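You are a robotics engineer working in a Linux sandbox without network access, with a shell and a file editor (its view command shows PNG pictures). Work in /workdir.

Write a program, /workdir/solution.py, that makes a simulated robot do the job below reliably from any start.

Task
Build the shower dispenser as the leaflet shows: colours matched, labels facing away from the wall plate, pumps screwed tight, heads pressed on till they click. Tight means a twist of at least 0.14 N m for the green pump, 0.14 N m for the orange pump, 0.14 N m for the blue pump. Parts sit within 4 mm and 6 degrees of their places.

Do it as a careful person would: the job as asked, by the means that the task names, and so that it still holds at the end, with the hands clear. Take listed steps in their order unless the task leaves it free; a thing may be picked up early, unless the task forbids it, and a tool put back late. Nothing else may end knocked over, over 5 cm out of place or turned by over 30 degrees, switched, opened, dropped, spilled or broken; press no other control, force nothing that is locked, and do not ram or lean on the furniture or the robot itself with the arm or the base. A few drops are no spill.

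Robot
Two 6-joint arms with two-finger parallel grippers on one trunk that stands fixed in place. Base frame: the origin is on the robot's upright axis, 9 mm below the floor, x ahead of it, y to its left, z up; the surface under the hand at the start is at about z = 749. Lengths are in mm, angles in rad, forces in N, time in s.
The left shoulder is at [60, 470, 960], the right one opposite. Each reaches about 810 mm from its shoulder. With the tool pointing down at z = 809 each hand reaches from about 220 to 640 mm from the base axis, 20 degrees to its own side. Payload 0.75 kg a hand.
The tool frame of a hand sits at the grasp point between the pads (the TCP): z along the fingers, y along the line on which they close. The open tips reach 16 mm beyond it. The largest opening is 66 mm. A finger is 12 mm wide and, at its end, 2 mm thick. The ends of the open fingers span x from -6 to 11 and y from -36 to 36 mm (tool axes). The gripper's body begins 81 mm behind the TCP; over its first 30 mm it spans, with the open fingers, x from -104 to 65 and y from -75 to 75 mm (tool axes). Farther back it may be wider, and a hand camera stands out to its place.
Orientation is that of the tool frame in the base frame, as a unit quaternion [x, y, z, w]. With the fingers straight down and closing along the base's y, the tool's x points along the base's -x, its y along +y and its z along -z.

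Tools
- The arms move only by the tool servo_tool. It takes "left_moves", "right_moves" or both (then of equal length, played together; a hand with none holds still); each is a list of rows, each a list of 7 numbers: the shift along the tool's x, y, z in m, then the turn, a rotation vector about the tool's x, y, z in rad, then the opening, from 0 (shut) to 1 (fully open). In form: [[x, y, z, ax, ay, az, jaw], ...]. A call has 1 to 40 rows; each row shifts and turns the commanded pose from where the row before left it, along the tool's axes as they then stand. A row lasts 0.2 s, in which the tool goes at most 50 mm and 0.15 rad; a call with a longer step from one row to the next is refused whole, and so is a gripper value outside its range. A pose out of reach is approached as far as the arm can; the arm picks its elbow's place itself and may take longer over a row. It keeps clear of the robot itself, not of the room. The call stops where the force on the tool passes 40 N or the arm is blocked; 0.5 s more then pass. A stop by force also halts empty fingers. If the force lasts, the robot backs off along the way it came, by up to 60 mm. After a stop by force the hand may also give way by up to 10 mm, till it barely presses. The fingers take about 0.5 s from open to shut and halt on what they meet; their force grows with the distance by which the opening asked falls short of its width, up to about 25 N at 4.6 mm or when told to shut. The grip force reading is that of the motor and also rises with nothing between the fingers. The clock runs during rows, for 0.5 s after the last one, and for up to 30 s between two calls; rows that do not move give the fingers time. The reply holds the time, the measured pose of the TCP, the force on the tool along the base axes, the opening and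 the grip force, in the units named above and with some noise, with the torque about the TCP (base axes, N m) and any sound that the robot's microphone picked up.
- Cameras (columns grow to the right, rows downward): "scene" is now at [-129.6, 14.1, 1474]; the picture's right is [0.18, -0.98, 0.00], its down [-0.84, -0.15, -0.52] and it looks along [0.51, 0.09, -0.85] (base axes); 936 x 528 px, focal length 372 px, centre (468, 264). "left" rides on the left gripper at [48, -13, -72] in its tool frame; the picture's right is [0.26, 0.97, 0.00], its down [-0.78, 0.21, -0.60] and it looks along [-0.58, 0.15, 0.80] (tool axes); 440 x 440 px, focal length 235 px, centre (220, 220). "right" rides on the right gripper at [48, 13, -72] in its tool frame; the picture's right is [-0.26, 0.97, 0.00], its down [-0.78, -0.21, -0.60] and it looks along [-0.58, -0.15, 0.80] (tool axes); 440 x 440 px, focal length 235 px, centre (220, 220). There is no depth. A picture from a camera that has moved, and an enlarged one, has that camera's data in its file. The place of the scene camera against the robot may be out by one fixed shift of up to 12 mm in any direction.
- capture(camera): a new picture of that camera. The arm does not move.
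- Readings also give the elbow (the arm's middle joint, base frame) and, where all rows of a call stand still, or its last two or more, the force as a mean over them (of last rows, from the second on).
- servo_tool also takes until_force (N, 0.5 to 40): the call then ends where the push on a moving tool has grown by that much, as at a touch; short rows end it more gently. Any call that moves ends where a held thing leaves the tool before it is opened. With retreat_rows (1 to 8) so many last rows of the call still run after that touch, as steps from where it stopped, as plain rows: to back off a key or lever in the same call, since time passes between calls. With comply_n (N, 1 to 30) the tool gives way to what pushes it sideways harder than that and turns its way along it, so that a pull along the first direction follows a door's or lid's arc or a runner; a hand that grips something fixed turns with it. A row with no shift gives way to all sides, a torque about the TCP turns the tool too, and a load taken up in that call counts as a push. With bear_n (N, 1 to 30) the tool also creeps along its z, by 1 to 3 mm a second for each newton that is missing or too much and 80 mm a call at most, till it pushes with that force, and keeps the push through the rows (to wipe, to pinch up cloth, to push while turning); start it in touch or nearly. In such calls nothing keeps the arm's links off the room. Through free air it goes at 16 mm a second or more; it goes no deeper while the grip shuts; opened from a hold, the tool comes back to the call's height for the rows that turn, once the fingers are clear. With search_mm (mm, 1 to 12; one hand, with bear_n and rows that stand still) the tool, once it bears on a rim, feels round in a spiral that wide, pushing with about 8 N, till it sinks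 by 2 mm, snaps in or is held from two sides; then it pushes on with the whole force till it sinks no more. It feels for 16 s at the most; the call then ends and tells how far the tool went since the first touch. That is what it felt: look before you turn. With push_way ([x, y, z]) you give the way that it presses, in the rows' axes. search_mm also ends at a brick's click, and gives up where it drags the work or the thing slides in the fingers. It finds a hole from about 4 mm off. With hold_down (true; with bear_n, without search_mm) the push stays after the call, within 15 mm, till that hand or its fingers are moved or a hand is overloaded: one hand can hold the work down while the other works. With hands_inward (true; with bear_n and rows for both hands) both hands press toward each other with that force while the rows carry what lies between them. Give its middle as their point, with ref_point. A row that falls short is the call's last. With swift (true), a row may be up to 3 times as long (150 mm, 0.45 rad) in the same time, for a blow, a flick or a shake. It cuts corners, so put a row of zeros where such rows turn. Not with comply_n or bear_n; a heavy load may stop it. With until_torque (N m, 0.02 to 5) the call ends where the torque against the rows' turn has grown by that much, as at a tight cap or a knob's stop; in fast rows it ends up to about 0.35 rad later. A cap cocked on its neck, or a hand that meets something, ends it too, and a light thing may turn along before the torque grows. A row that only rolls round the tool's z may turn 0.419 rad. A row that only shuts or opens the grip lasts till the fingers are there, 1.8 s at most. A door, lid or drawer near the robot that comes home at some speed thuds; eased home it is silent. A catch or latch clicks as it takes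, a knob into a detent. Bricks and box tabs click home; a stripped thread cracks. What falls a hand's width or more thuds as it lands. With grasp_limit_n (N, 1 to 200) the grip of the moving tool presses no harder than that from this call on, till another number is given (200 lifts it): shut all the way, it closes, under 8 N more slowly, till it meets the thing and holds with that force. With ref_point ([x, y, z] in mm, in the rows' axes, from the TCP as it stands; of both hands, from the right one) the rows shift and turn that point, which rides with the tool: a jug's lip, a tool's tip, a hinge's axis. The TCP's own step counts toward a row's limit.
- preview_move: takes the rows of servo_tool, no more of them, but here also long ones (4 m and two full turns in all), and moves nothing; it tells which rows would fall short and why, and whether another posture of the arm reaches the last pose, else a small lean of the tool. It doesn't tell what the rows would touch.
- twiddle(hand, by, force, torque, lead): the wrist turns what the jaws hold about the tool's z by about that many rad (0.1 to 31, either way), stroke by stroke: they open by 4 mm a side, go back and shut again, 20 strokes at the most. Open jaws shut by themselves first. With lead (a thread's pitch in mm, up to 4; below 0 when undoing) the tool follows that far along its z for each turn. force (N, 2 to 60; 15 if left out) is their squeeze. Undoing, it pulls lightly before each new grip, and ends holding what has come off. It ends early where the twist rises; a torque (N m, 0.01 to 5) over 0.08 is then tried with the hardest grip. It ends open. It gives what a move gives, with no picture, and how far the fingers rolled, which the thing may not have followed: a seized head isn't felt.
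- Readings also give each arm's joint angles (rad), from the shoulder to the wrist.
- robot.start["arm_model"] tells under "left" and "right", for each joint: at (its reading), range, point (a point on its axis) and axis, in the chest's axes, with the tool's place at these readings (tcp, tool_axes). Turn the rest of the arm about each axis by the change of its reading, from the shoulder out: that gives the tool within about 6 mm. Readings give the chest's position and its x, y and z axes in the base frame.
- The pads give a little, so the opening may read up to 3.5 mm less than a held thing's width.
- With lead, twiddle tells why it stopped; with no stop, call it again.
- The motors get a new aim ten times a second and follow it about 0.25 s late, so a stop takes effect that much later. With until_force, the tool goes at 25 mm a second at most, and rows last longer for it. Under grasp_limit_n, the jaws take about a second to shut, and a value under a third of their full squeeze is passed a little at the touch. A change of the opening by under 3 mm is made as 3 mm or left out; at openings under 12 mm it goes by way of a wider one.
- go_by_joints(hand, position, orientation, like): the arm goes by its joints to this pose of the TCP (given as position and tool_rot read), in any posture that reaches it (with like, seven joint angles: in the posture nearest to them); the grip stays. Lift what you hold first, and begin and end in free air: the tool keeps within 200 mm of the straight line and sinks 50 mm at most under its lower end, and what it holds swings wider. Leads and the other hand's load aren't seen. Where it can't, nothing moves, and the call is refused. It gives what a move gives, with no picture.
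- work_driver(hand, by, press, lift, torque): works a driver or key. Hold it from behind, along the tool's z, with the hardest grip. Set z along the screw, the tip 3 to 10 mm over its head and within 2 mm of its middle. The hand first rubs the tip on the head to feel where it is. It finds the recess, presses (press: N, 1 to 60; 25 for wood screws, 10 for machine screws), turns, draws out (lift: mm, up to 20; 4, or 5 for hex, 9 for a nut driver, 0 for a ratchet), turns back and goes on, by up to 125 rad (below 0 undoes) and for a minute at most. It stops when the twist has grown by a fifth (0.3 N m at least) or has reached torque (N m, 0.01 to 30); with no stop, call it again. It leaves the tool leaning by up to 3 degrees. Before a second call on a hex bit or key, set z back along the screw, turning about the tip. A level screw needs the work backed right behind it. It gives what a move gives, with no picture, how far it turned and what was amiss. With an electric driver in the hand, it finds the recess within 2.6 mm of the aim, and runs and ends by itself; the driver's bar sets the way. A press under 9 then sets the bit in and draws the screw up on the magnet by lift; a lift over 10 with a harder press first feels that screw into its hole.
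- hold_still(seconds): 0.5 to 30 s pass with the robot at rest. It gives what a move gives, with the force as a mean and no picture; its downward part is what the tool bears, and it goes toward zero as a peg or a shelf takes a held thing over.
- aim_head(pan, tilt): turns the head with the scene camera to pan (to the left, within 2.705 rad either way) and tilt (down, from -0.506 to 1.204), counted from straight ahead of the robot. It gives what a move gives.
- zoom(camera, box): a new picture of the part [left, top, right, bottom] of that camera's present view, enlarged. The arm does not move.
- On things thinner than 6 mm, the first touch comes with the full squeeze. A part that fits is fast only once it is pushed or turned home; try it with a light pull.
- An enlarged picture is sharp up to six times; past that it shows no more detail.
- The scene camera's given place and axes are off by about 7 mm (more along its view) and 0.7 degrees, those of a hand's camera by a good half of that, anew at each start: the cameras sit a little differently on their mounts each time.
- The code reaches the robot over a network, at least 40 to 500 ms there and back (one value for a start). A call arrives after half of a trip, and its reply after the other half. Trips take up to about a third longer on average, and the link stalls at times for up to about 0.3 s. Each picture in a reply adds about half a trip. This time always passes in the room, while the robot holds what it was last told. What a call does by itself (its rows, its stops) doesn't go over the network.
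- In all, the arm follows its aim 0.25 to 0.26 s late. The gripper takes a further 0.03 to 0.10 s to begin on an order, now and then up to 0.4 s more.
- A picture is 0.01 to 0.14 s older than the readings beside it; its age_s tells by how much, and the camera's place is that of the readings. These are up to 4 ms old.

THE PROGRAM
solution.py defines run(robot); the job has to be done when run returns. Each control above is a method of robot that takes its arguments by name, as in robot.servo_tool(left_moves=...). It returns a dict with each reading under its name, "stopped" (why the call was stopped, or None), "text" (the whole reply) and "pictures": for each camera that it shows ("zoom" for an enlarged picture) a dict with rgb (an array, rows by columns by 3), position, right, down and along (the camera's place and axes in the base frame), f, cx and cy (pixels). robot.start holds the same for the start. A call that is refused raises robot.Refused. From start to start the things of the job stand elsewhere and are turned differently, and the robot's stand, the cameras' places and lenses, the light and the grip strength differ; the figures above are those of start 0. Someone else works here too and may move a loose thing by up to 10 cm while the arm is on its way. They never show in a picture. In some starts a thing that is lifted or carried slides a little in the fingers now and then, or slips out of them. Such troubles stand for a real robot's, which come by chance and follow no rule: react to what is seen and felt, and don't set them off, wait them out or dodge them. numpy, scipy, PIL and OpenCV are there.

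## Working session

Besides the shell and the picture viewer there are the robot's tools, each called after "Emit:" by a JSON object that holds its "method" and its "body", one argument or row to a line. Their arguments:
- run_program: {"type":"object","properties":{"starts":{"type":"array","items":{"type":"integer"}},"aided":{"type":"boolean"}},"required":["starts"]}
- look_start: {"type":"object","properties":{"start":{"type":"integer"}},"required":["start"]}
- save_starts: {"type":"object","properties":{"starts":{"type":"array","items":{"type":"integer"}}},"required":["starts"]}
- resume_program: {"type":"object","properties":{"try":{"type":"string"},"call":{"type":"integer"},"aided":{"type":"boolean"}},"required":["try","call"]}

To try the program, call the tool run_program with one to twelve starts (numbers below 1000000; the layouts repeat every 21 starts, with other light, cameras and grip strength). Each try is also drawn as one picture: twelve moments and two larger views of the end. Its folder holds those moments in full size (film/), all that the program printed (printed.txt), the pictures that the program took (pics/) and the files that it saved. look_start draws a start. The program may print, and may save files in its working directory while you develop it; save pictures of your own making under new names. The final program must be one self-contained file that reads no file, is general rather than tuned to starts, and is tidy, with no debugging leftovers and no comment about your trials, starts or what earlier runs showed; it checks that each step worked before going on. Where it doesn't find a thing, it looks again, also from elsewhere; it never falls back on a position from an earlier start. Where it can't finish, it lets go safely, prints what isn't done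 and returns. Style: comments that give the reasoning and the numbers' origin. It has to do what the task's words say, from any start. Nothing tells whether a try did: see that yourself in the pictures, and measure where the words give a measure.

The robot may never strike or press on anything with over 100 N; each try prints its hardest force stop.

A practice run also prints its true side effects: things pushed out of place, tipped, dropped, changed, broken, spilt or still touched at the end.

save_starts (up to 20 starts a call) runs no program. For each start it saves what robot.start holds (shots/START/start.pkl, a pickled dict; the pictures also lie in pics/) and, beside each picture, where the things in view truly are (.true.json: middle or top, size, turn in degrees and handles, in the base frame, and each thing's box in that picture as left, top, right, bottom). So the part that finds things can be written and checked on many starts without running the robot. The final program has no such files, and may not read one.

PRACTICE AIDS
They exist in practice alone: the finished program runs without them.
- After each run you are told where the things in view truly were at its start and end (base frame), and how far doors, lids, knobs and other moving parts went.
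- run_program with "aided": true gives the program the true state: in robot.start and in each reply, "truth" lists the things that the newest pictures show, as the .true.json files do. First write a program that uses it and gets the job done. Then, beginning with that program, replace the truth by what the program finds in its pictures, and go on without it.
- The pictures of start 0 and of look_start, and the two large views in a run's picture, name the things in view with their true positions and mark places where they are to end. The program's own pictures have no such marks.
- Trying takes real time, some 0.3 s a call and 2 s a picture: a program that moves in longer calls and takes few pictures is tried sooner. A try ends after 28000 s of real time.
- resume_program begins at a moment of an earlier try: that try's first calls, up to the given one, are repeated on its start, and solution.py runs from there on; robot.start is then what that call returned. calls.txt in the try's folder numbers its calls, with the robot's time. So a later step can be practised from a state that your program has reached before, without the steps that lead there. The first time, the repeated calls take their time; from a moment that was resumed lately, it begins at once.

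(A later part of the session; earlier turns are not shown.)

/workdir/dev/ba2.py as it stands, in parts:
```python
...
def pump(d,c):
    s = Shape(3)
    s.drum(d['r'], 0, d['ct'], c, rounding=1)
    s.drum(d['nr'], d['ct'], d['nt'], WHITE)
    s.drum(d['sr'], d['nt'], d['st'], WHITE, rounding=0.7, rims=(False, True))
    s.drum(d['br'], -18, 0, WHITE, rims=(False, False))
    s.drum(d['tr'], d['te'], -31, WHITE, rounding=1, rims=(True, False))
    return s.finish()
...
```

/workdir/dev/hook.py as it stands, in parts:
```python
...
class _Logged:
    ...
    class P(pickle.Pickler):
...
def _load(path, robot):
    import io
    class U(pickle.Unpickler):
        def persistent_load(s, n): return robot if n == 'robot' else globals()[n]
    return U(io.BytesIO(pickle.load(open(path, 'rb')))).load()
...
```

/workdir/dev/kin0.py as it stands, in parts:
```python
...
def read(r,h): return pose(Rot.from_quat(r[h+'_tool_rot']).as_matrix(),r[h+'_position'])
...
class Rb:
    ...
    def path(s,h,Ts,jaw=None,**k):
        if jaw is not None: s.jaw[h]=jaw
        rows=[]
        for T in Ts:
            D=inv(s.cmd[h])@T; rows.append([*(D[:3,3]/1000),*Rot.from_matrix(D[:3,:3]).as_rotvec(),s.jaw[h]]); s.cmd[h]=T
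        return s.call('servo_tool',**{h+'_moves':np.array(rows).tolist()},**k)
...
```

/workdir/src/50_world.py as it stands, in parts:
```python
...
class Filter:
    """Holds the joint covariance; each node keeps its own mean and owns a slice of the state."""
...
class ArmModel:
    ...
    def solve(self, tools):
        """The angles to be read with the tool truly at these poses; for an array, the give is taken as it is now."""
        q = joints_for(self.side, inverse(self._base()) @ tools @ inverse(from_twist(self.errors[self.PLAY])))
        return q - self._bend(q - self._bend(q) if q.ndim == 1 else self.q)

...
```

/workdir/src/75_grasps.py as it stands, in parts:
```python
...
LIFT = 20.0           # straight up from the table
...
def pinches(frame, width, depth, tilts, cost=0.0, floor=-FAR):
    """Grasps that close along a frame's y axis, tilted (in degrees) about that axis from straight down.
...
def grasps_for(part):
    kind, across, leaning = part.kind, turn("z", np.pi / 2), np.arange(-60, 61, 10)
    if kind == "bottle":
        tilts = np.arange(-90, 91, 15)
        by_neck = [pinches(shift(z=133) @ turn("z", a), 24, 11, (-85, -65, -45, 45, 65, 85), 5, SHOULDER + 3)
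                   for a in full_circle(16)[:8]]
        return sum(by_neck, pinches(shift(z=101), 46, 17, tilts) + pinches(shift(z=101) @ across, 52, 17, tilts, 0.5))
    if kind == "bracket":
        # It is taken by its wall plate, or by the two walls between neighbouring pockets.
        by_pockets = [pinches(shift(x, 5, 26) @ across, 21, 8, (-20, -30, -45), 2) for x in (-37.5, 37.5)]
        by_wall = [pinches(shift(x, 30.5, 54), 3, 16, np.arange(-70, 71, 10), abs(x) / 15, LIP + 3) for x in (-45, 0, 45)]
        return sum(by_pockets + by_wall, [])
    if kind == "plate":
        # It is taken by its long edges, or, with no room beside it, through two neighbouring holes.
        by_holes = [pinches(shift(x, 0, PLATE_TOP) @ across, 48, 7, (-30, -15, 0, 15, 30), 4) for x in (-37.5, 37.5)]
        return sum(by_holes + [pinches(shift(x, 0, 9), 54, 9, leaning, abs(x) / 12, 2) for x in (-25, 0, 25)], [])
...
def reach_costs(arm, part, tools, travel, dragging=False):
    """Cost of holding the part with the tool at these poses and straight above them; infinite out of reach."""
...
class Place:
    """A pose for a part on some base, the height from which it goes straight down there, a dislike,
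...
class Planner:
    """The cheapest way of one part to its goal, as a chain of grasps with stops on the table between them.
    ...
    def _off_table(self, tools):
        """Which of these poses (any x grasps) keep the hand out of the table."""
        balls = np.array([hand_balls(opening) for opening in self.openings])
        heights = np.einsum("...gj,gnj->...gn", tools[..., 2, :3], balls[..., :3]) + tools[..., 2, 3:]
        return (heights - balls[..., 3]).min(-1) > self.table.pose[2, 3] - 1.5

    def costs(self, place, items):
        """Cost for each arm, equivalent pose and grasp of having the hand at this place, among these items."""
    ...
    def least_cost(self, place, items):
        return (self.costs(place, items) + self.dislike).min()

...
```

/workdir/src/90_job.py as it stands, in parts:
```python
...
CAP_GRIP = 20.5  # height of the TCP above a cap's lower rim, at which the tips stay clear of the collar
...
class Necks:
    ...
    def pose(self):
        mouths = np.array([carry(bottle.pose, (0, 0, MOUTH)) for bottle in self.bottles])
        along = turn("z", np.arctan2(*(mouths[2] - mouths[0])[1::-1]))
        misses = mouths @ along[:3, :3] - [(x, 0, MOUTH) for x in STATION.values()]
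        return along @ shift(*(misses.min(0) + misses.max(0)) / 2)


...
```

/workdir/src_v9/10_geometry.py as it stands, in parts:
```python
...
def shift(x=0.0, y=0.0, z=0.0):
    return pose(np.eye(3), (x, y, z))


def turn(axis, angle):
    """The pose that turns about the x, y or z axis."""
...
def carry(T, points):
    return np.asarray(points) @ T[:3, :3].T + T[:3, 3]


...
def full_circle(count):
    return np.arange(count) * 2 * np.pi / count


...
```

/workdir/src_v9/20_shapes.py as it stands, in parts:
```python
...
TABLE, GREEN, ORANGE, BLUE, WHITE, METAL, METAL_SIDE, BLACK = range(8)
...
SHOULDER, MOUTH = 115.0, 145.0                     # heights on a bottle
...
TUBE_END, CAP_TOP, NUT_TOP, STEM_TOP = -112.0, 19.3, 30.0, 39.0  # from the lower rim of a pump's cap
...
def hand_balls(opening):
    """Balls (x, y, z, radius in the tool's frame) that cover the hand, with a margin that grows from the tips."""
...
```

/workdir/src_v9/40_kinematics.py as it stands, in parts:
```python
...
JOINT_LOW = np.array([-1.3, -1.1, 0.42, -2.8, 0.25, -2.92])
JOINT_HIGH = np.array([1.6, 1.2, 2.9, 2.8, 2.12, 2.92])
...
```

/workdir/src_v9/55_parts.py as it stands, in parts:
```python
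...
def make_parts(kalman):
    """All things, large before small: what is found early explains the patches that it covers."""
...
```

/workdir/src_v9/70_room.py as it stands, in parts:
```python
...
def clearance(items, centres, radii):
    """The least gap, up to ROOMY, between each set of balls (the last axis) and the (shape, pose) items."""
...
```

```bash
cd /workdir && cat src/80_handler.py
```

```text
# ---------------------------------------------------------------------------------------------
# Taking and putting parts
# ---------------------------------------------------------------------------------------------

READY = 75.0  # the hand looks at a part from this far back before it takes it, and after it has let go
PUSH_GAP = 10.0  # between a part and the bottle that comes down to push it
TIPS = np.array([TIP_SIDE, 0, TIP_REACH])


def settle(arm, tool, within, point=TIPS):
    """Comes to a pose in stages, and corrects until a point of the tool is that close across the table."""
    back = unit(arm.model.pose[:3, 3] - tool[:3, 3])
    arm.move(arm.line_to(shift(*8 * back) @ tool), SLOW)
    home_in(arm, tool, within, point)


def home_in(arm, tool, within, point):
    for _ in range(4):
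        arm.move([arm.nearest(tool, point)], CREEP)
        if np.linalg.norm((carry(arm.model.pose, point) - carry(tool, point)) * (1, 1, 0.25)) < within:
            break


def withdraw(arm):
    arm.move(arm.line_to(backed_off(arm.model.pose, READY)), SLOW)


@contextlib.contextmanager
def venture(arm):
    """If anything goes wrong in the tight spot that the hand now enters, it comes straight back out."""
    start = arm.model.pose
    try:
        yield
    except Setback:
        if arm.jaw == 0 and not arm.held:
            arm.set_jaw(arm.opening + SPARE_OPENING)
        arm.move(arm.line_to(start), SLOW)
        raise


class Handler(Scout):
    """Takes parts and puts them down. destinations holds the place at which each part is to end."""

    def __init__(self, robot):
        super().__init__(robot)
        self.destinations = {}

    def clearable(self, part):
        """The things that may be put aside to make room for a part."""
        waiting = [part, *(owner for owner, _ in self.room.reserved)]
        return [other for other in self.sight.loose() if other not in waiting]

    def choose_grasp(self, part, goal, aside, inertia):
        """The arm and grasp that best get the part to the goal; inertia is the cost of a rad of joint travel."""
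        planner = Planner(self.room, part, goal, grasps_for(part), aside)
        here, poses = Place(part, np.eye(4), goal.travel if part.holder else LIFT), equivalents(part, part.pose)
        costs = np.minimum(planner.costs(here, planner.items),
                           planner.costs(here, self.room.items(part, *self.clearable(part))) + CLEARING_COST)
        ready = backed_off(poses[:, None] @ planner.tools, READY)
        costs += [inertia * np.linalg.norm(arm.model.solve(ready) - arm.q, axis=-1) for arm in self.arms]
        try:
            number, choice, _ = planner.cheapest(costs.min(1))
        except Setback:
            self.examine(part)  # the next try is not to fail on the same mistake in the map
            raise
        # The map takes over that one of the part's equivalent poses to which the grasp belongs.
        self.kalman.reframe(part, inverse(part.pose) @ poses[costs[number, :, choice].argmin()])
        trace("plan", self, part, self.arms[number], planner.grasps[choice], costs[number, :, choice].min())
        return self.arms[number], planner.grasps[choice]

    def make_room(self, arm, part, grasp):
        """Puts aside the first thing that lies on the part, or in its way or the hand's. Returns whether there was one."""
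        tool = part.pose @ grasp.tool
        centres, radii = approach_balls(tool, grasp.opening)
        drag = haul(arm, part, tool)
        lifted = [(part.shape, shift(z=height) @ part.pose) for height in range(4, 40, 4)]
        dragged = [(part.shape, shift(*share * drag) @ part.pose) for share in (0.25, 0.5, 0.75, 1) if drag.any()]
        for other in self.clearable(part):
            skin = carry(other.pose, other.shape.skin)
            if min(clearance([other.item], centres, radii - 1), clearance(lifted, skin, -0.5), clearance(dragged, skin, 8)) <= 0:
                around = part.surroundings(25)
                needed = np.vstack([around, around + drag, centres - radii[:, None], centres + radii[:, None]])
                self.room.reserved.append((part, (block_shape(needed.min(0), needed.max(0), TABLE), np.eye(4))))
                try:
                    self.put_aside(other)
                finally:
                    self.room.reserved.pop()
                return True
        return False

    def put_aside(self, part):
        trace("say", "ASIDE", part.name)
        arm = self.pick(part, self.destinations[part], aside=True)
        self.set_down(arm, self.carry_on(arm, self.destinations[part], aside=True))

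    def pick(self, part, goal, aside=False):
        """Takes the part and lifts it. Returns the arm."""
        if part in self.lost or not part.known:
            self.search(part)
        seen = False
        for _ in range(9):
            # Once the hand is there, it keeps its grasp unless another is much better.
            arm, grasp = self.choose_grasp(part, goal, aside, 2 if seen else 0.2)
            ready = limited(arm.model.solve(backed_off(part.pose @ grasp.tool, READY)))
            if self.make_room(arm, part, grasp):
                seen = False
            elif seen and abs(ready - arm.q).max() < 0.15:
                grasp.cost += 2  # if this grasp does not get the job done, others get their turn
                with venture(arm):
                    self.grip(arm, part, grasp, goal.travel if part.holder else LIFT)
                return arm
            else:
                arm.jaw = FULL_OPENING
                self.travel(arm, ready)
                seen = self.confirm(arm, part)
        raise Setback(f"the {part.name} does not keep still")

    def grip(self, arm, part, grasp, travel):
        """Closes in on the part, with a last look just before the fingers pass it, grips it and lifts it."""
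        arm.jaw, planned = grasp.opening, part.pose @ grasp.tool
        settle(arm, backed_off(planned, 36 if part.kind in ("bottle", "bracket") else 24), 1.5)
        there = self.look(arm, parts=[part])[1][part]
        tool = part.pose @ grasp.tool
        if there is False or np.linalg.norm(tool[:3, 3] - planned[:3, 3]) > 5:
            raise Setback(f"the {part.name} has moved")
        arm.move(arm.line_to(backed_off(tool, 8)), SLOW)
        arm.move(arm.line_to(tool), CREEP, touching=True)
        arm.set_jaw(0)
        trace("gripped", self, part, arm, grasp)
        if not max(grasp.width - 5, EMPTY) < arm.opening < grasp.width + 3:
            raise Setback(f"the fingers missed the {part.name}")
        self.kalman.loosen(part, [2, 2, 0.5, 0.005, 0.005, 0.1], shift(*tool[:3, 3]))
        self.kalman.hand_over(part, arm.model)
        arm.held, arm.taken_at = part, tool
        if (drag := haul(arm, part, tool)).any():
            arm.taken_at = shift(*drag) @ tool
            arm.move(arm.line_to(shift(z=2) @ arm.taken_at), CREEP, touching=True)
        # It goes straight up, unless something overhangs it; then it leaves the way that the hand came.
        upright, slanted = arm.line_to(shift(z=travel + 15) @ arm.taken_at), arm.line_to(backed_off(arm.taken_at, 45))
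        tight = travel == LIFT and self.room.gaps(arm, upright[1:]).min() < min(self.room.gaps(arm, slanted[1:]).min(), 5)
        arm.move(slanted if tight else upright, SLOW)
        self.check_grip(arm)

    def check_grip(self, arm, touched=(), close_on=None, parts=None):
        """Sees how the part sits in the fingers, and that it still does."""
        verdicts = self.look(arm, touched, close_on, parts)[1]
        if verdicts[arm.held] is False:
            raise Setback(f"the {arm.held.name} has slipped")
        return verdicts

    @staticmethod
    def above(arm, place, height):
        """The tool's pose with its load this high above a place."""
        return shift(z=height) @ place.pose @ inverse(arm.held.local)

    def carry_on(self, arm, goal, aside=False):
        """Takes the held part to above the goal, or above the next stop on its way there. Returns that place."""
        part, number = arm.held, self.arms.index(arm)
        grasps = [Grasp(inverse(part.local), arm.opening, 0), *grasps_for(part)]
        planner, first_costs = Planner(self.room, part, goal, grasps, aside), np.full((2, len(grasps)), np.inf)
        first_costs[number, 0] = 0
        chosen = planner.cheapest(first_costs)[2]
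        wanted = equivalents(part, chosen.pose)[planner.costs(chosen, planner.items)[number, :, 0].argmin()]
        place = Place(chosen, inverse(chosen.pose) @ wanted, chosen.travel)
        trace("bring", self, part, arm, place, chosen is goal)
        self.travel(arm, arm.model.solve(self.above(arm, place, place.travel + 25)))
        return place

    def bring(self, part, goal):
        """Gets the part to above the goal. Returns the arm that holds it, and the goal as turned for that grasp."""
        for _ in range(5):
            arm = self.pick(part, goal)
            place = self.carry_on(arm, goal)
            if place.base is goal:
                return arm, place
            self.set_down(arm, place)
        raise Setback(f"the {part.name} gets no nearer to its place")

    def lower(self, arm, place, height):
        self.check_grip(arm)
        with venture(arm):
            settle(arm, self.above(arm, place, 10), 2, arm.held.local[:3, 3])
            arm.move(arm.line_to(self.above(arm, place, height)), CREEP, touching=True)

    def set_down(self, arm, place):
        """Stands the held part on the table."""
        part = arm.held
        self.lower(arm, place, -1)
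        self.release(arm)
        self.sight.lay(part, inverse(self.table.pose) @ place.pose, FLAT)
        withdraw(arm)
        self.confirm(arm, part)

    def choose_push(self, part, bottle):
        """The stroke of a bottle's flat side that leaves the part easiest to take, however it turns on
        the way: the place at which the bottle starts and the way that it goes, or None if no stroke helps."""
        taking, pushing = (Planner(self.room, thing, None, grasps_for(thing)) for thing in (part, bottle))
        items, table = self.room.items(part, bottle), self.table.pose
        middle, skin = carry(part.pose, part.anchor), carry(part.pose, part.shape.skin)

        def hardship(way, angle):
            end = shift(*middle + way) @ turn("z", angle) @ shift(*-middle) @ part.pose
            return min(taking.least_cost(Place(self.table, inverse(table) @ end), items), 20)

        best = hardship(0, 0), None
        for angle, length in grid(full_circle(24), np.arange(40, 270, 25)):
            along = turn("z", angle)
            ways = np.linspace(0, length, 6)[:, None] * along[:3, 0]
            behind = ((skin - middle) @ along[:3, 0]).min() - PUSH_GAP - bottle.shape.corners[-1, 0]
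            start = shift(*(middle - table[:3, 3])[:2]) @ along @ shift(x=behind)
            if (min(clearance(items, carry(table @ start, bottle.shape.skin) + ways[:, None], 6).min(),
                    clearance(items, middle + ways[2:], 20)) < 0 or self.sight.inside_rim(middle + ways[-1]) < 50):
                continue
            cost = length / 150 + np.mean([hardship(ways[-1], a) for a in full_circle(7)])
            for side in full_circle(4) if cost < best[0] else ():
                place = None
                for way in ways[::-1]:
                    place = Place(self.table, shift(*way) @ start @ turn("z", side), then=place)
                best = min(best, (cost + pushing.least_cost(place, items) / 4, (place, ways[-1])), key=by_cost)
        return best[1]

    def push_free(self, part):
        """Shoves a part into the open with a bottle, which reaches lower than the fingers. Returns whether it did."""
        bottles = [thing for thing in self.sight.loose() if thing.kind == "bottle"]
        bottle = min(bottles, key=lambda thing: np.linalg.norm((thing.pose - part.pose)[:3, 3]), default=None)
        if not (push := bottle and self.choose_push(part, bottle)):
            return False
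        start, stroke = push
        trace("say", "NUDGE", part.name, part.pose[:2, 3], stroke)
        arm, place = self.bring(bottle, start)
        self.lower(arm, place, 3)
        self.lost.add(part)
        end = shift(*stroke) @ self.above(arm, place, 3)
        with venture(arm):
            arm.move(arm.line_to(end), CREEP, touching=True)
        self.kalman.reset(part, None, shift(*stroke - PUSH_GAP * unit(stroke)) @ part.pose, MOVED)
        arm.move(arm.line_to(shift(z=35) @ shift(*-15 * unit(stroke)) @ end), SLOW)
        self.set_down(arm, self.carry_on(arm, self.destinations[bottle], aside=True))
        self.examine(part)
        return True

    def release(self, arm):
        part, arm.held = arm.held, None
        self.kalman.hand_over(part, None)
        self.kalman.loosen(part, [1.5, 1.5, 3, 0.04, 0.04, 0.03])
        arm.set_jaw(arm.opening + SPARE_OPENING)

    def free_hand(self, arm):
        """Sets down what the hand still holds after a setback: on a free spot, or else where it came from."""
        part = arm.held
        arm.set_jaw(0)
        if arm.opening > EMPTY:
            with contextlib.suppress(Setback):
                self.set_down(arm, self.carry_on(arm, self.destinations[part], aside=True))
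                if part.kind == "head":  # one that did not go on may be upside down, which shows only in its spout
                    self.examine(part)
        if arm.held and arm.opening > EMPTY:
            lowest = carry(arm.taken_at @ part.local, part.shape.skin)[:, 2].min()
            tool = shift(z=max(self.table.pose[2, 3] - lowest, 0) + 2) @ arm.taken_at
            self.travel(arm, arm.model.solve(shift(z=45) @ tool))
            arm.play(arm.line_to(tool), touching=True, until_force=15)
        if arm.held:
            self.release(arm)
            self.lost.add(part)
            withdraw(arm)
```

```bash
cd /workdir && grep -n "STAGE put the green bottle" runs/076_start128/trace.txt; awk '/STAGE put the green bottle/{f=1} f' runs/076_start128/trace.txt | head -50 | cut -c1-220; ls runs/076_start128/*.pkl | tail -12 | tr '\n' ' '; cat dev/t18.py | head -30; grep -n "rests" src/55_parts.py src/50_world.py src/60_sight.py | head -20
```

```text
230:214   434 STAGE put the green bottle in cpu 68 mem ['283', '283']
214   434 STAGE put the green bottle in cpu 68 mem ['283', '283']
214   434  plan orange bottle left w 46 at [545.4 398.4 832.4] tilt 0 q [ 0.2  0.6  1.5 -0.   1.  -2.3] cost 0.2
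215   437     mv l   [539. 398. 912.] miss [-0.7  5.1  0.3] [-8  1 -2 -5 10 -3] F [-4  1  3] op 65.9
216   437   look l gbo:0.54!13 pl:0.76 oco:0.68 bco:0.69 ghe:0.79 obo:0.80
216   437  plan orange bottle left w 46 at [545.  399.  832.7] tilt 0 q [ 0.2  0.6  1.5 -0.   1.1 -2.3] cost 0.1
217   439     mv l   [540. 388. 880.] miss [ 0.2 -5.6 -0.1] [11  3 -5  0  1  7] F [1 1 5] op 58.9
218   440     mv l   [539. 391. 873.] miss [-1.1 -1.3  0.5] [ 2 -4  6  3 -3 -3] F [2 0 4] op 58.9
219   441     mv l   [539. 392. 871.] miss [-1.1 -0.1 -1.2] [ 0 -1  7  2 -5  3] F [-1  0  2] op 58.9
220   442     mv l   [539. 392. 871.] miss [-0.5  0.1  0.2] [ 0  0 -1 -1  4 -3] F [-8  2  1] op 58.9
221   442   look l obo:0.81
222   444     mv l   [542. 393. 846.] miss [2.  1.1 1.8] [-2 -3 -2 -3 -4  5] F [-1  0  5] op 58.9
223   445     mv l T [541. 392. 836.] miss [ 1.1  0.2 -0.3] [-2  1  0  3 -5 -3] F [2 0 5] op 58.9
224   447  gripped orange bottle 44.9 of 46 force 28.7
225   448     mv l   [541. 392. 871.] miss [ 1.2 -0.3 -0.6] [ 0  4 -4  1 -1 -3] F [ 2  0 -8] op 44.9
226   448   look l gbo:0.70 obo:0.63 obo:0.64 pl:0.76 in hand [ 0.6 -0.1  0.8 -0.1 -0.1  0.1]
226   448  bring orange bottle GOAL [320.2 118.9 736.9] -90
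227   452    < servo_tool stopped in row 4 (left hand): the held thing left the tool; the commanded pose is now the measured one ['stopped in row 4 (left hand): the held thing left the tool; the commanded pose is now the
227   452     mv l   [501. 401. 993.] miss [188.2 290.2  58.2] [ -802   -39  -140     1   150 -4905] F [ 9 -1  4] op 0.0
227   452 SETBACK the left arm was stopped: stopped in row 4 (left hand): the held thing left the tool; the commanded pose is now the measured one ['fit_bottle', 'fit', 'bring', 'carry_on', 'travel', 'hurry', 'move']
227   452 STAGE setback cpu 70 mem ['284', '284']
230   456     mv l   [ 499.  401. 1075.] miss [-1.4 -0.   6.9] [  2 -15   0  -2  -1   2] F [-14   2  -7] op 13.0
231   462     mv l   [ 300.  641. 1058.] miss [-0.1 -0.5 -1.5] [-1  3  2  3  1 -7] F [9 6 4] op 13.0
237   462   look s gbo:0.69 obo:0.00 obo:0.00!24 bbo:0.86 br:0.80 pl:0.76 gpu:0.77 opu:0.84 bpu:0.74 gco:0.86 oco:0.85 bco:0.86 ghe:0.85 bhe:0.87 +obo:0.85
238   473     mv l   [591. 402. 900.] miss [2.3 1.6 1.8] [ -2   4 -14  -5  12   2] F [-8  1  2] op 65.9
239   473   look l obo:0.81
240   473 SETBACK no grasp takes the orange bottle to its place ['fit_bottle', 'fit', 'bring', 'pick', 'choose_grasp', 'cheapest']
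240   473 STAGE setback cpu 77 mem ['284', '284']
241   478     mv l   [ 302.  642. 1057.] miss [ 1.5  0.6 -2.7] [ 0  6  3  2 -8  2] F [9 6 2] op 65.9
247   478   look s +obo:0.83 gbo:0.69 obo:0.85 bbo:0.86 br:0.80 pl:0.76 gpu:0.80 opu:0.83 bpu:0.74 gco:0.86 oco:0.86 bco:0.86 ghe:0.85 bhe:0.87
248   489     mv l   [588. 398. 901.] miss [-0.9 -2.9  2.7] [  8  -6   0 -11   5  11] F [-8  1  2] op 65.9
249   489   look l obo:0.83
250   489 SETBACK no grasp takes the orange bottle to its place ['fit_bottle', 'fit', 'bring', 'pick', 'choose_grasp', 'cheapest']
250   489 STAGE setback cpu 83 mem ['285', '285']
251   494     mv l   [ 298.  646. 1056.] miss [-2.5  4.4 -3.9] [-17   3  10   0 -12 -14] F [9 6 2] op 65.9
257   494   look s +obo:0.83 gbo:0.69 obo:0.85 bbo:0.86 br:0.80 pl:0.76 gpu:0.78 opu:0.84 bpu:0.74 gco:0.86 oco:0.86 bco:0.86 ghe:0.85 bhe:0.87
258   505     mv l   [587. 398. 902.] miss [-1.5 -2.8  3.9] [  5 -13   9   0  -6   6] F [-5  1  4] op 65.9
259   505   look l obo:0.83
260   505 SETBACK no grasp takes the orange bottle to its place ['fit_bottle', 'fit', 'bring', 'pick', 'choose_grasp', 'cheapest']
260   505 STAGE setback cpu 89 mem ['285', '285']
261   510     mv l   [ 304.  642. 1062.] miss [4.1 0.9 2.1] [  9  18 -25  -5  15   9] F [8 6 2] op 65.9
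267   510   look s +obo:0.84 gbo:0.70 obo:0.85 bbo:0.86 br:0.81 pl:0.76 gpu:0.77 opu:0.83 bpu:0.74 gco:0.86 oco:0.85 bco:0.86 ghe:0.83 bhe:0.87
268   520     mv l   [588. 402. 895.] miss [-0.9  1.4 -3. ] [ -2   1   9  -5 -10  -1] F [-10   2   1] op 65.9
269   520   look l obo:0.83
270   520 SETBACK no grasp takes the orange bottle to its place ['fit_bottle', 'fit', 'bring', 'pick', 'choose_grasp', 'cheapest']
270   520 STAGE setback cpu 95 mem ['285', '285']
271   526     mv l   [ 299.  639. 1061.] miss [-1.1 -2.2  1.4] [ 2 -3 -2  3 11  2] F [9 6 3] op 65.9
277   526   look s +obo:0.83 gbo:0.70 obo:0.85 bbo:0.86 br:0.80 pl:0.76 gpu:0.78 opu:0.83 bpu:0.74 gco:0.86 oco:0.86 bco:0.86 ghe:0.85 bhe:0.87
278   536     mv l   [586. 402. 897.] miss [-2.6  0.9 -1.3] [  1  -5  14 -12  -6   7] F [-11   2   2] op 65.9
279   536   look l obo:0.83
280   536 SETBACK no grasp takes the orange bottle to its place ['fit_bottle', 'fit', 'bring', 'pick', 'choose_grasp', 'cheapest']
runs/076_start128/state_175.pkl runs/076_start128/state_214.pkl runs/076_start128/state_227.pkl runs/076_start128/state_240.pkl runs/076_start128/state_250.pkl runs/076_start128/state_260.pkl runs/076_start128/state_270.pkl runs/076_start128/state_280.pkl runs/076_start128/state_290.pkl runs/076_start128/state_300.pkl runs/076_start128/state_310.pkl runs/076_start128/state_317.pkl import glob,sys
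for _f in sorted(glob.glob('/workdir/src/*.py'))+['/workdir/dev/hook.py']: exec(compile(open(_f).read(),_f,'exec'))
for R in sorted(glob.glob('/workdir/runs/073_*')):
    H=_load(sorted(glob.glob(R+'/state_???.pkl'))[-1],None); print(R[-3:],[(a.model.errors[:6]*1000).round().astype(int).tolist() for a in H.arms])
src/55_parts.py:17:    """rests lists the ways the part can lie on the table, the usual one first."""
src/55_parts.py:19:    def __init__(self, kalman, kind, material, shape, rests=(np.eye(4),), anchor=None):
src/55_parts.py:23:        self.rests = [resting(shape, rotation) for rotation in rests]
src/60_sight.py:250:    def _guesses(self, camera, picture, part, rests):
src/60_sight.py:253:        headings = {"collar": 24 if len(rests) > 1 else 1, "head": 24, "bottle": 24}.get(part.kind, 72)
src/60_sight.py:256:            spot = self.on_plane(camera, picture.rays(middle), rests[0][2, 3])
src/60_sight.py:265:            for rest, angle in itertools.product(rests, full_circle(headings)):
src/60_sight.py:278:    def find(self, camera, picture, part, rests):
src/60_sight.py:282:        for _, patch, rest, T in self._guesses(camera, picture, part, rests):
src/60_sight.py:326:        """Tells the map that the part rests on the table in this way."""
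```

```bash
cd /workdir && cat > dev/t19.py <<'E'
import glob,sys
for _f in sorted(glob.glob('/workdir/src/*.py'))+['/workdir/dev/hook.py']: exec(compile(open(_f).read(),_f,'exec'))
def trace(*a): pass
H=_load('/workdir/runs/076_start128/state_250.pkl',None)
b=H.parts['bottle',2]; np.set_printoptions(precision=2); print(b.pose, H.table.pose[2,3], [r[2,:3] for r in b.rests])
G=grasps_for(b); P=Planner(H.room,b,H.destinations[b],G); here=Place(b,np.eye(4))
tools=b.pose@P.tools
print('off table',P._off_table(tools[None]).sum(),len(G))
for a in H.arms:
    c=reach_costs(a,b,tools,LIFT); print(a.name,np.isfinite(c).sum(),(np.isfinite(c)&P._off_table(tools[None])[0]).sum())
for i in np.nonzero(P._off_table(tools[None])[0])[0]:
    print(i,G[i].width,tools[i][:3,3],tools[i][:3,2],H.arms[0].model.solve(tools[i]) if H.arms[0].name=='left' else H.arms[1].model.solve(tools[i]))
print(JOINT_LOW,JOINT_HIGH)
print(np.isfinite(P.costs(here,[])).sum(),np.isfinite(P.costs(here,P.items)).sum())
E
python3 dev/t19.py; sed -n 1,200p src/40_kinematics.py
```

```text
[[  0.    -0.19   0.98 588.  ]
 [ -0.     0.98   0.19 421.22]
 [ -1.    -0.     0.   758.44]
 [  0.     0.     0.     1.  ]] 732.4330213309211 [array([0., 0., 1.]), array([-1.,  0.,  0.]), array([-0.,  1.,  0.]), array([1., 0., 0.]), array([ 0., -1.,  0.])]
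off table 39 148
left 0 0
right 0 0
0 46 [689.72 440.37 757.45] [ 0. -0. -1.] [ 0.08  1.29  0.36 -0.05  1.46  0.32]
1 46 [684.8  439.45 757.45] [ 0. -0. -1.] [ 0.08  1.29  0.36 -0.05  1.46 -2.82]
2 46 [689.38 440.31 756.83] [-0.25 -0.05 -0.97] [0.06 1.3  0.36 0.01 1.7  0.31]
3 46 [684.63 439.42 758.13] [-0.25 -0.05 -0.97] [ 0.06  1.3   0.36  0.01  1.7  -2.83]
4 46 [688.9  440.22 756.33] [-0.49 -0.09 -0.87] [0.04 1.33 0.36 0.07 1.93 0.3 ]
5 46 [684.64 439.42 758.83] [-0.49 -0.09 -0.87] [ 0.04  1.33  0.36  0.07  1.93 -2.84]
6 46 [688.3  440.11 755.97] [-0.69 -0.13 -0.71] [0.03 1.37 0.36 0.13 2.15 0.32]
7 46 [684.83 439.45 759.51] [-0.69 -0.13 -0.71] [ 0.03  1.37  0.36  0.12  2.15 -2.82]
9 46 [685.18 439.52 760.11] [-0.85 -0.16 -0.5 ] [ 0.02  1.41  0.36  0.2   2.36 -2.79]
52 24 [721.58 446.37 763.21] [-0.09 -0.02 -1.  ] [ 0.06  1.28  0.36 -0.03  1.55  0.3 ]
53 24 [716.69 445.45 763.65] [-0.09 -0.02 -1.  ] [ 0.06  1.28  0.36 -0.03  1.55 -2.84]
54 24 [723.01 446.64 761.92] [-0.42 -0.08 -0.91] [0.04 1.31 0.36 0.04 1.86 0.29]
55 24 [718.56 445.8  764.04] [-0.42 -0.08 -0.91] [ 0.04  1.31  0.36  0.04  1.87 -2.85]
56 24 [723.92 446.81 760.22] [-0.69 -0.13 -0.71] [0.02 1.36 0.36 0.12 2.16 0.31]
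57 24 [720.44 446.16 763.75] [-0.69 -0.13 -0.71] [ 0.02  1.36  0.36  0.12  2.16 -2.83]
64 24 [721.92 444.58 762.85] [-0.16  0.36 -0.92] [ 0.17  1.31  0.36 -0.39  1.66  0.43]
65 24 [717.06 443.5  763.25] [-0.16  0.36 -0.92] [ 0.17  1.31  0.36 -0.39  1.66 -2.71]
66 24 [723.26 445.34 761.66] [-0.48  0.26 -0.84] [ 0.13  1.33  0.36 -0.27  1.95  0.43]
67 24 [718.95 443.7  763.61] [-0.48  0.26 -0.84] [ 0.13  1.33  0.36 -0.28  1.96 -2.71]
68 24 [724.04 446.15 760.08] [-0.74  0.14 -0.65] [ 0.09  1.37  0.36 -0.15  2.23  0.47]
69 24 [720.82 444.17 763.35] [-0.74  0.14 -0.65] [ 0.09  1.37  0.36 -0.15  2.23 -2.67]
76 24 [722.21 443.06 761.82] [-0.22  0.68 -0.7 ] [ 0.26  1.37  0.36 -0.72  1.79  0.5 ]
77 24 [717.37 441.84 762.12] [-0.22  0.68 -0.7 ] [ 0.26  1.37  0.36 -0.72  1.8  -2.64]
78 24 [723.46 444.23 760.9 ] [-0.53  0.55 -0.64] [ 0.2   1.38  0.36 -0.59  2.07  0.53]
79 24 [719.29 441.92 762.4 ] [-0.53  0.55 -0.64] [ 0.21  1.38  0.36 -0.59  2.08 -2.61]
80 24 [724.15 445.59 759.7 ] [-0.79  0.36 -0.5 ] [ 0.14  1.41  0.36 -0.42  2.33  0.6 ]
81 24 [721.14 442.47 762.2 ] [-0.79  0.36 -0.5 ] [ 0.15  1.41  0.36 -0.42  2.33 -2.53]
130 24 [719.75 449.85 762.2 ] [-0.6  -0.62 -0.5 ] [-0.11  1.41  0.36  0.66  2.13  3.1 ]
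131 24 [723.69 448.04 759.7 ] [-0.6  -0.62 -0.5 ] [-0.11  1.42  0.36  0.67  2.13 -0.04]
132 24 [717.83 449.69 762.4 ] [-0.3  -0.71 -0.64] [-0.14  1.38  0.36  0.7   1.83  3.11]
133 24 [722.56 449.06 760.9 ] [-0.3  -0.71 -0.64] [-0.14  1.39  0.36  0.7   1.83 -0.03]
134 24 [716.01 449.07 762.12] [ 0.04 -0.71 -0.7 ] [-0.16  1.37  0.36  0.73  1.5   3.11]
135 24 [720.96 449.68 761.82] [ 0.04 -0.71 -0.7 ] [-0.16  1.37  0.36  0.74  1.5  -0.03]
142 24 [720.07 448.15 763.35] [-0.64 -0.4  -0.65] [-0.05  1.37  0.36  0.39  2.13 -3.01]
143 24 [723.79 447.48 760.08] [-0.64 -0.4  -0.65] [-0.05  1.38  0.36  0.39  2.12  0.14]
144 24 [718.16 447.91 763.61] [-0.35 -0.42 -0.84] [-0.06  1.33  0.36  0.37  1.82 -3.01]
145 24 [722.76 447.95 761.66] [-0.35 -0.42 -0.84] [-0.06  1.33  0.36  0.37  1.82  0.14]
146 24 [716.32 447.41 763.25] [-0.02 -0.39 -0.92] [-0.06  1.31  0.36  0.35  1.5  -3.  ]
147 24 [721.25 448.17 762.85] [-0.02 -0.39 -0.92] [-0.06  1.31  0.36  0.35  1.5   0.14]
[-1.3  -1.1   0.42 -2.8   0.25 -2.92] [1.6  1.2  2.9  2.8  2.12 2.92]
0 0

# ---------------------------------------------------------------------------------------------
# Arm kinematics. Link lengths and joint ranges are those of robot.start["arm_model"], whose third
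# joint is a dummy; the six others are waist, shoulder, elbow, forearm roll, wrist pitch and roll.
# ---------------------------------------------------------------------------------------------

UPPER_ARM, UPPER_ARM_KINK, FOREARM, HAND = 305.85, 0.19596, 300.0, 199.8
# The ranges keep a margin, and keep the elbow and the wrist bent, away from their singular postures.
JOINT_LOW = np.array([-1.3, -1.1, 0.42, -2.8, 0.25, -2.92])
JOINT_HIGH = np.array([1.6, 1.2, 2.9, 2.8, 2.12, 2.92])


def chain(side, q):
    """Points and axes of the six joints, and the tool's pose, by the nominal model (side: right 1, left -1)."""
    waist = shift(60, -470 * side, 960) @ turn("z", side * q[0])
    elbow = waist @ turn("y", q[1] + UPPER_ARM_KINK) @ shift(z=UPPER_ARM) @ turn("y", q[2] - UPPER_ARM_KINK)
    wrist = elbow @ shift(z=FOREARM) @ turn("z", side * q[3])
    tool = wrist @ turn("y", q[4]) @ turn("z", side * q[5]) @ shift(z=HAND)
    points = np.array([T[:3, 3] for T in (waist, waist, elbow, wrist, wrist, wrist)])
    axes = np.array([side * waist[:3, 2], waist[:3, 1], waist[:3, 1],
                     side * wrist[:3, 2], wrist[:3, 1], side * tool[:3, 2]])
    return points, axes, tool


def joints_for(side, tools):
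    """Joint angles for tool poses (one or an array) by the nominal model; out of reach, the arm points at them."""
    wrist = tools[..., :3, 3] - HAND * tools[..., :3, 2] - (60, -470 * side, 960)
    span = np.minimum(np.linalg.norm(wrist, axis=-1), UPPER_ARM + FOREARM - 2)
    waist = np.arctan2(wrist[..., 1], wrist[..., 0])
    lift = np.arccos(np.clip((UPPER_ARM ** 2 + span ** 2 - FOREARM ** 2) / (2 * UPPER_ARM * span), -1, 1))
    bend = np.arccos(np.clip((span ** 2 - UPPER_ARM ** 2 - FOREARM ** 2) / (2 * UPPER_ARM * FOREARM), -1, 1))
    shoulder = np.arccos(unit(wrist)[..., 2]) - lift
    cw, sw, cp, sp = (f(a)[..., None] for a in (waist, shoulder + bend) for f in (np.cos, np.sin))
    outward = cw * tools[..., 0, :3] + sw * tools[..., 1, :3]
    x = cp * outward - sp * tools[..., 2, :3]
    y = cw * tools[..., 1, :3] - sw * tools[..., 0, :3]
    z = sp * outward + cp * tools[..., 2, :3]
    return np.stack([side * waist, shoulder - UPPER_ARM_KINK, bend + UPPER_ARM_KINK,
                     side * np.arctan2(y[..., 2], x[..., 2]), np.arccos(np.clip(z[..., 2], -1, 1)),
                     side * np.arctan2(z[..., 1], -z[..., 0])], -1)


def within_range(q):
    return ((q > JOINT_LOW) & (q < JOINT_HIGH)).all(-1)


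def limited(q):
    """The nearest angles that the joints can take, using up the ranges' margins."""
    return np.clip(q, JOINT_LOW - 0.08, JOINT_HIGH + 0.02)


def weight_torques(side, q):
    """Torque (N m) of the arm's own weight on each joint, taking 0.8 kg for each of its three links."""
    points, axes, tool = chain(side, q)
    middles = ((points[1] + points[2]) / 2, (points[2] + points[3]) / 2, carry(tool, (-10, 0, -110)))
    torques = np.zeros(6)
    for middle, joints in zip(middles, (2, 3, 6)):
        arm = (middle - points) / 1000
        torques[:joints] += 7.8 * (arm[:, 0] * axes[:, 1] - arm[:, 1] * axes[:, 0])[:joints]
    return torques
```

```bash
cd /workdir && cp -r src src_v10 && cat > dev/t20.py <<'E'
import glob,sys
for _f in sorted(glob.glob('/workdir/src/*.py'))+['/workdir/dev/hook.py']: exec(compile(open(_f).read(),_f,'exec'))
def trace(*a): pass
H=_load('/workdir/runs/076_start128/state_250.pkl',None)
kind=sys.argv[1]
b=H.parts[kind,2 if kind!='plate' else METAL]
G=grasps_for(b); P=Planner(H.room,b,H.destinations[b],G); print(len(G),'grasps')
# share of headings x rests that no hand can take, by distance from the left shoulder
for r in (180,220,260,300,500,550,600,640,680,720,760):
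    out=[]
    for rest in b.rests:
        n=0
        for a in full_circle(24):
            T=turn('z',a)@rest; m=carry(T,b.shape.middle); T=shift(60+r-m[0],470-m[1])@T
            n+=not np.isfinite(P.least_cost(Place(H.table,T),[]))
        out.append(n)
    print(r,out)
E
for k in bottle collar pump head plate; do echo $k; python3 dev/t20.py $k; done
```

```text
bottle
148 grasps
180 [0, 0, 0, 0, 0]
220 [0, 0, 0, 0, 0]
260 [0, 0, 0, 0, 0]
300 [0, 0, 0, 0, 0]
500 [0, 0, 0, 0, 0]
550 [0, 0, 0, 0, 0]
600 [0, 5, 5, 5, 5]
640 [0, 7, 7, 7, 7]
680 [0, 9, 9, 9, 9]
720 [0, 11, 11, 11, 11]
760 [0, 17, 17, 17, 17]
collar
26 grasps
180 [0, 1]
220 [0, 0]
260 [0, 0]
300 [0, 0]
500 [0, 1]
550 [0, 5]
600 [0, 7]
640 [0, 9]
680 [0, 11]
720 [0, 15]
760 [24, 24]
pump
112 grasps
180 [0]
220 [0]
260 [0]
300 [0]
500 [0]
550 [0]
600 [0]
640 [0]
680 [0]
720 [10]
760 [15]
head
258 grasps
180 [0, 0, 0, 0]
220 [0, 0, 0, 0]
260 [0, 0, 0, 0]
300 [0, 0, 0, 0]
500 [0, 0, 0, 0]
550 [0, 0, 0, 0]
600 [0, 0, 0, 1]
640 [0, 0, 0, 7]
680 [0, 0, 0, 11]
720 [7, 9, 9, 16]
760 [24, 24, 24, 24]
plate
98 grasps
180 [0]
220 [0]
260 [0]
300 [0]
500 [0]
550 [0]
600 [0]
640 [0]
680 [0]
720 [14]
760 [20]
```

```bash
cd /workdir && python3 - <<'E'
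import sys; sys.path.insert(0,'dev'); from sub import sub
sub('src/75_grasps.py','''        tilts = np.arange(-90, 91, 15)
        by_neck = [pinches(shift(z=133) @ turn("z", a), 24, 11, (-85, -65, -45, 45, 65, 85), 5, SHOULDER + 3)
                   for a in full_circle(16)[:8]]
        return sum(by_neck, pinches(shift(z=101), 46, 17, tilts) + pinches(shift(z=101) @ across, 52, 17, tilts, 0.5))
''','''        # It is taken just below its shoulder. One that has fallen over may be in reach only by its neck or its foot.
        by_body = [pinches(shift(z=height) @ axis, width, depth, tilts, cost + (width - 46) / 12)
                   for height, depth, tilts, cost in ((101, 17, range(-90, 91, 15), 0), (35, 12, range(100, 261, 20), 6))
                   for axis, width in ((np.eye(4), 46), (across, 52))]
        by_neck = [pinches(shift(z=133) @ turn("z", a), 24, 11, (-85, -65, -45, 45, 65, 85), 5, SHOULDER + 3)
                   for a in full_circle(16)[:8]]
        return sum(by_body + by_neck, [])
''')
E
python3 dev/t20.py bottle; cat > dev/t21.py <<'E'
import glob,sys
for _f in sorted(glob.glob('/workdir/src/*.py'))+['/workdir/dev/hook.py']: exec(compile(open(_f).read(),_f,'exec'))
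P=make_parts(Filter()); pump=P['pump',1]
for op in (48,56,66):
  for dz in (0,9,12):
    balls=hand_balls(op); g=[]
    for a in full_circle(72):
        tool=shift(z=CAP_GRIP)@turn('z',a)@turn('y',np.pi)
        g.append(clearance([(pump.shape,shift(75,0,dz))],carry(tool,balls[:,:3]),balls[:,3]))
    print(op,dz,round(min(g),1),np.argmin(g)*5)
print(MOUTH,STEM_TOP,CAP_TOP)
E
python3 dev/t21.py; grep -n "def hand_balls" -A28 src/*.py | cut -c1-190; grep -n "def look" -A32 src/78_scout.py | cut -c1-170; grep -n "def follow" -A32 src/60_sight.py | cut -c1-170
```

```text
184 grasps
180 [0, 0, 0, 0, 0]
220 [0, 0, 0, 0, 0]
260 [0, 0, 0, 0, 0]
300 [0, 0, 0, 0, 0]
500 [0, 0, 0, 0, 0]
550 [0, 0, 0, 0, 0]
600 [0, 0, 0, 0, 0]
640 [0, 0, 0, 0, 0]
680 [0, 2, 2, 2, 2]
720 [0, 6, 6, 6, 6]
760 [0, 15, 15, 15, 15]
48 0 21.3 115
48 9 17.3 115
48 12 15.6 120
56 0 17.9 110
56 9 13.8 115
56 12 12.7 115
66 0 13.6 110
66 9 9.5 110
66 12 8.5 110
145.0 39.0 19.3
src/20_shapes.py:234:def hand_balls(opening):
src/20_shapes.py-235-    """Balls (x, y, z, radius in the tool's frame) that cover the hand, with a margin that grows from the tips."""
src/20_shapes.py-236-    balls = [(x, y, -103, 31) for x in (-12, 12) for y in (-54, -18, 18, 54)]
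src/20_shapes.py-237-    balls += [(54, -14, -80, 21), (54, 14, -80, 21), (-80, 0, -120, 39), (0, 0, -150, 40), (0, 0, -195, 42)]
src/20_shapes.py-238-    # A finger is a wedge, 12 x 2 at its tip and 62 x 24 at 64 mm behind it.
src/20_shapes.py-239-    for back, across, side in itertools.product((1, 5, 10, 16, 23, 31, 40, 51, 64), np.linspace(-1, 1, 4), (-1, 1)):
src/20_shapes.py-240-        radius = 0.85 + 0.2 * back
src/20_shapes.py-241-        balls.append((TIP_SIDE + across * (5 + 0.25 * back), side * (opening / 2 + radius), TIP_REACH - back, radius))
src/20_shapes.py-242-    return np.array(balls, float)
37:    def look(self, arm, touched=(), close_on=None, parts=None):
38-        """Brings the map up to date with a picture from the hand. Returns it, and the verdict on each part."""
39-        picture = self.sight.picture(arm.camera, close_on)
40-        verdicts = {}
41-        for part in sorted(parts or self.sight.known(), key=lambda part: part in touched):
42-            stirs = (GRIPPED, SLIPPED) if part.in_hand else (TOUCHED if part in touched else STILL, MOVED)
43-            verdicts[part] = self.sight.follow(arm.camera, picture, part, stirs)
44-        trace("look", self, arm, verdicts)
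45-        return picture, verdicts
46-
47-    def survey(self):
48-        """Looks the whole table over with the scene camera, for parts that are new or have moved."""
49-        for arm in self.arms:
50-            self.park(arm)
51-        sight, missed = self.sight, {part: part.pose for part in self.lost}
52-        if sight.scene is None:
53-            sight.aim_scene_camera()
54-        picture = sight.panorama()
55-        sight.find_leaflet(picture)
56-        verdicts = {part: part.known and sight.follow(sight.scene, picture, part) for part in self.parts.values()}
57-        stack = [part for part in sight.known() if part.footing is self.bracket]
58-        if len(stack) > 1 and np.mean([verdicts[part] is True for part in stack]) < 0.4:
59-            sight.find_stack(picture, stack)
60-            verdicts.update({part: sight.follow(sight.scene, picture, part) for part in stack})
61-        # A part that is half hidden is found once the thing in front of it is in the map.
62-        for part in 2 * list(self.parts.values()):
63-            rests = part.rests if part in self.lost else part.rests[:1]
64-            if not verdicts[part] and part.holder is None and sight.find(sight.scene, picture, part, rests):
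65-                verdicts[part] = True
66-        self.lost |= {part for part in sight.loose() if verdicts[part] is False}
67-        # A part that seems to be just where it was missed still has to be seen from close by.
68-        self.lost -= {part for part, T in missed.items() if verdicts[part] and np.linalg.norm((part.pose - T)[:3, 3]) > 8}
69-        sight.find_leaflet(picture)  # again, now that the parts have told the table's height
177:    def follow(self, camera, picture, part, stirs=(STILL, MOVED)):
178-        """Fits a part near its place in the map, and takes a good fit in. Returns True if it is there,
179-        False if it clearly is not, and None if the picture cannot tell.
180-
181-        stirs are ever wider doubts about how far it has moved; the map takes over the first that explains it.
182-        """
183-        guess, rows = relative(part, camera)
184-        if part.kind == "rack":
185-            return True
186-        if picture.focal < 0.55 * np.linalg.norm(carry(guess, part.anchor)):  # pixels a mm
187-            return None
188-        others, doubt, best, missing = self._others(camera.pose, part), self.kalman.doubt(rows), None, True
189-        for sigma in stirs:
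190-            root = part.stirred(part.footing.pivot, sigma)
191-            fit = Fit(picture, part.shape, guess, doubt + root @ root.T, others)
192-            if part.in_hand:
193-                fit.quality *= 1.25  # from so close, glints and the fingers' reflections spoil a fifth of the outline
194-            trace("follow", camera, picture, part, fit)
195-            quality = fit.quality * (fit.surprise < 22)  # chance leaves 1 in 1000 above 22
196-            missing &= quality < 0.27 if fit.seen > 40 else sigma is not stirs[0]
197-            expected = sigma is stirs[0] and np.linalg.norm(fit.twist[:3]) < 8
198-            needed = FAIR_FIT if expected else max(GOOD_FIT, best[0].quality + 0.08 if best else 0)
199-            if fit.seen > 40 and quality > needed:
200-                best = fit, sigma, root @ root.T
201-            if fit.seen <= 40 or (best and (sigma is STILL or fit.quality > 0.8)):
202-                break
203-        if best is None:
204-            return False if missing else None
205-        fit, sigma, stir = best
206-        share = max((0.17, 0.45, 1), key=lambda share: fit.evidence(doubt + share ** 2 * stir))
207-        self.kalman.loosen(part.footing, share * sigma)
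208-        self.kalman.update(rows, fit.info, fit.pull)
209-        built_in = any(other.holder is part for other in self.known()) or part.footing is not part and stirs[0] is STILL
```

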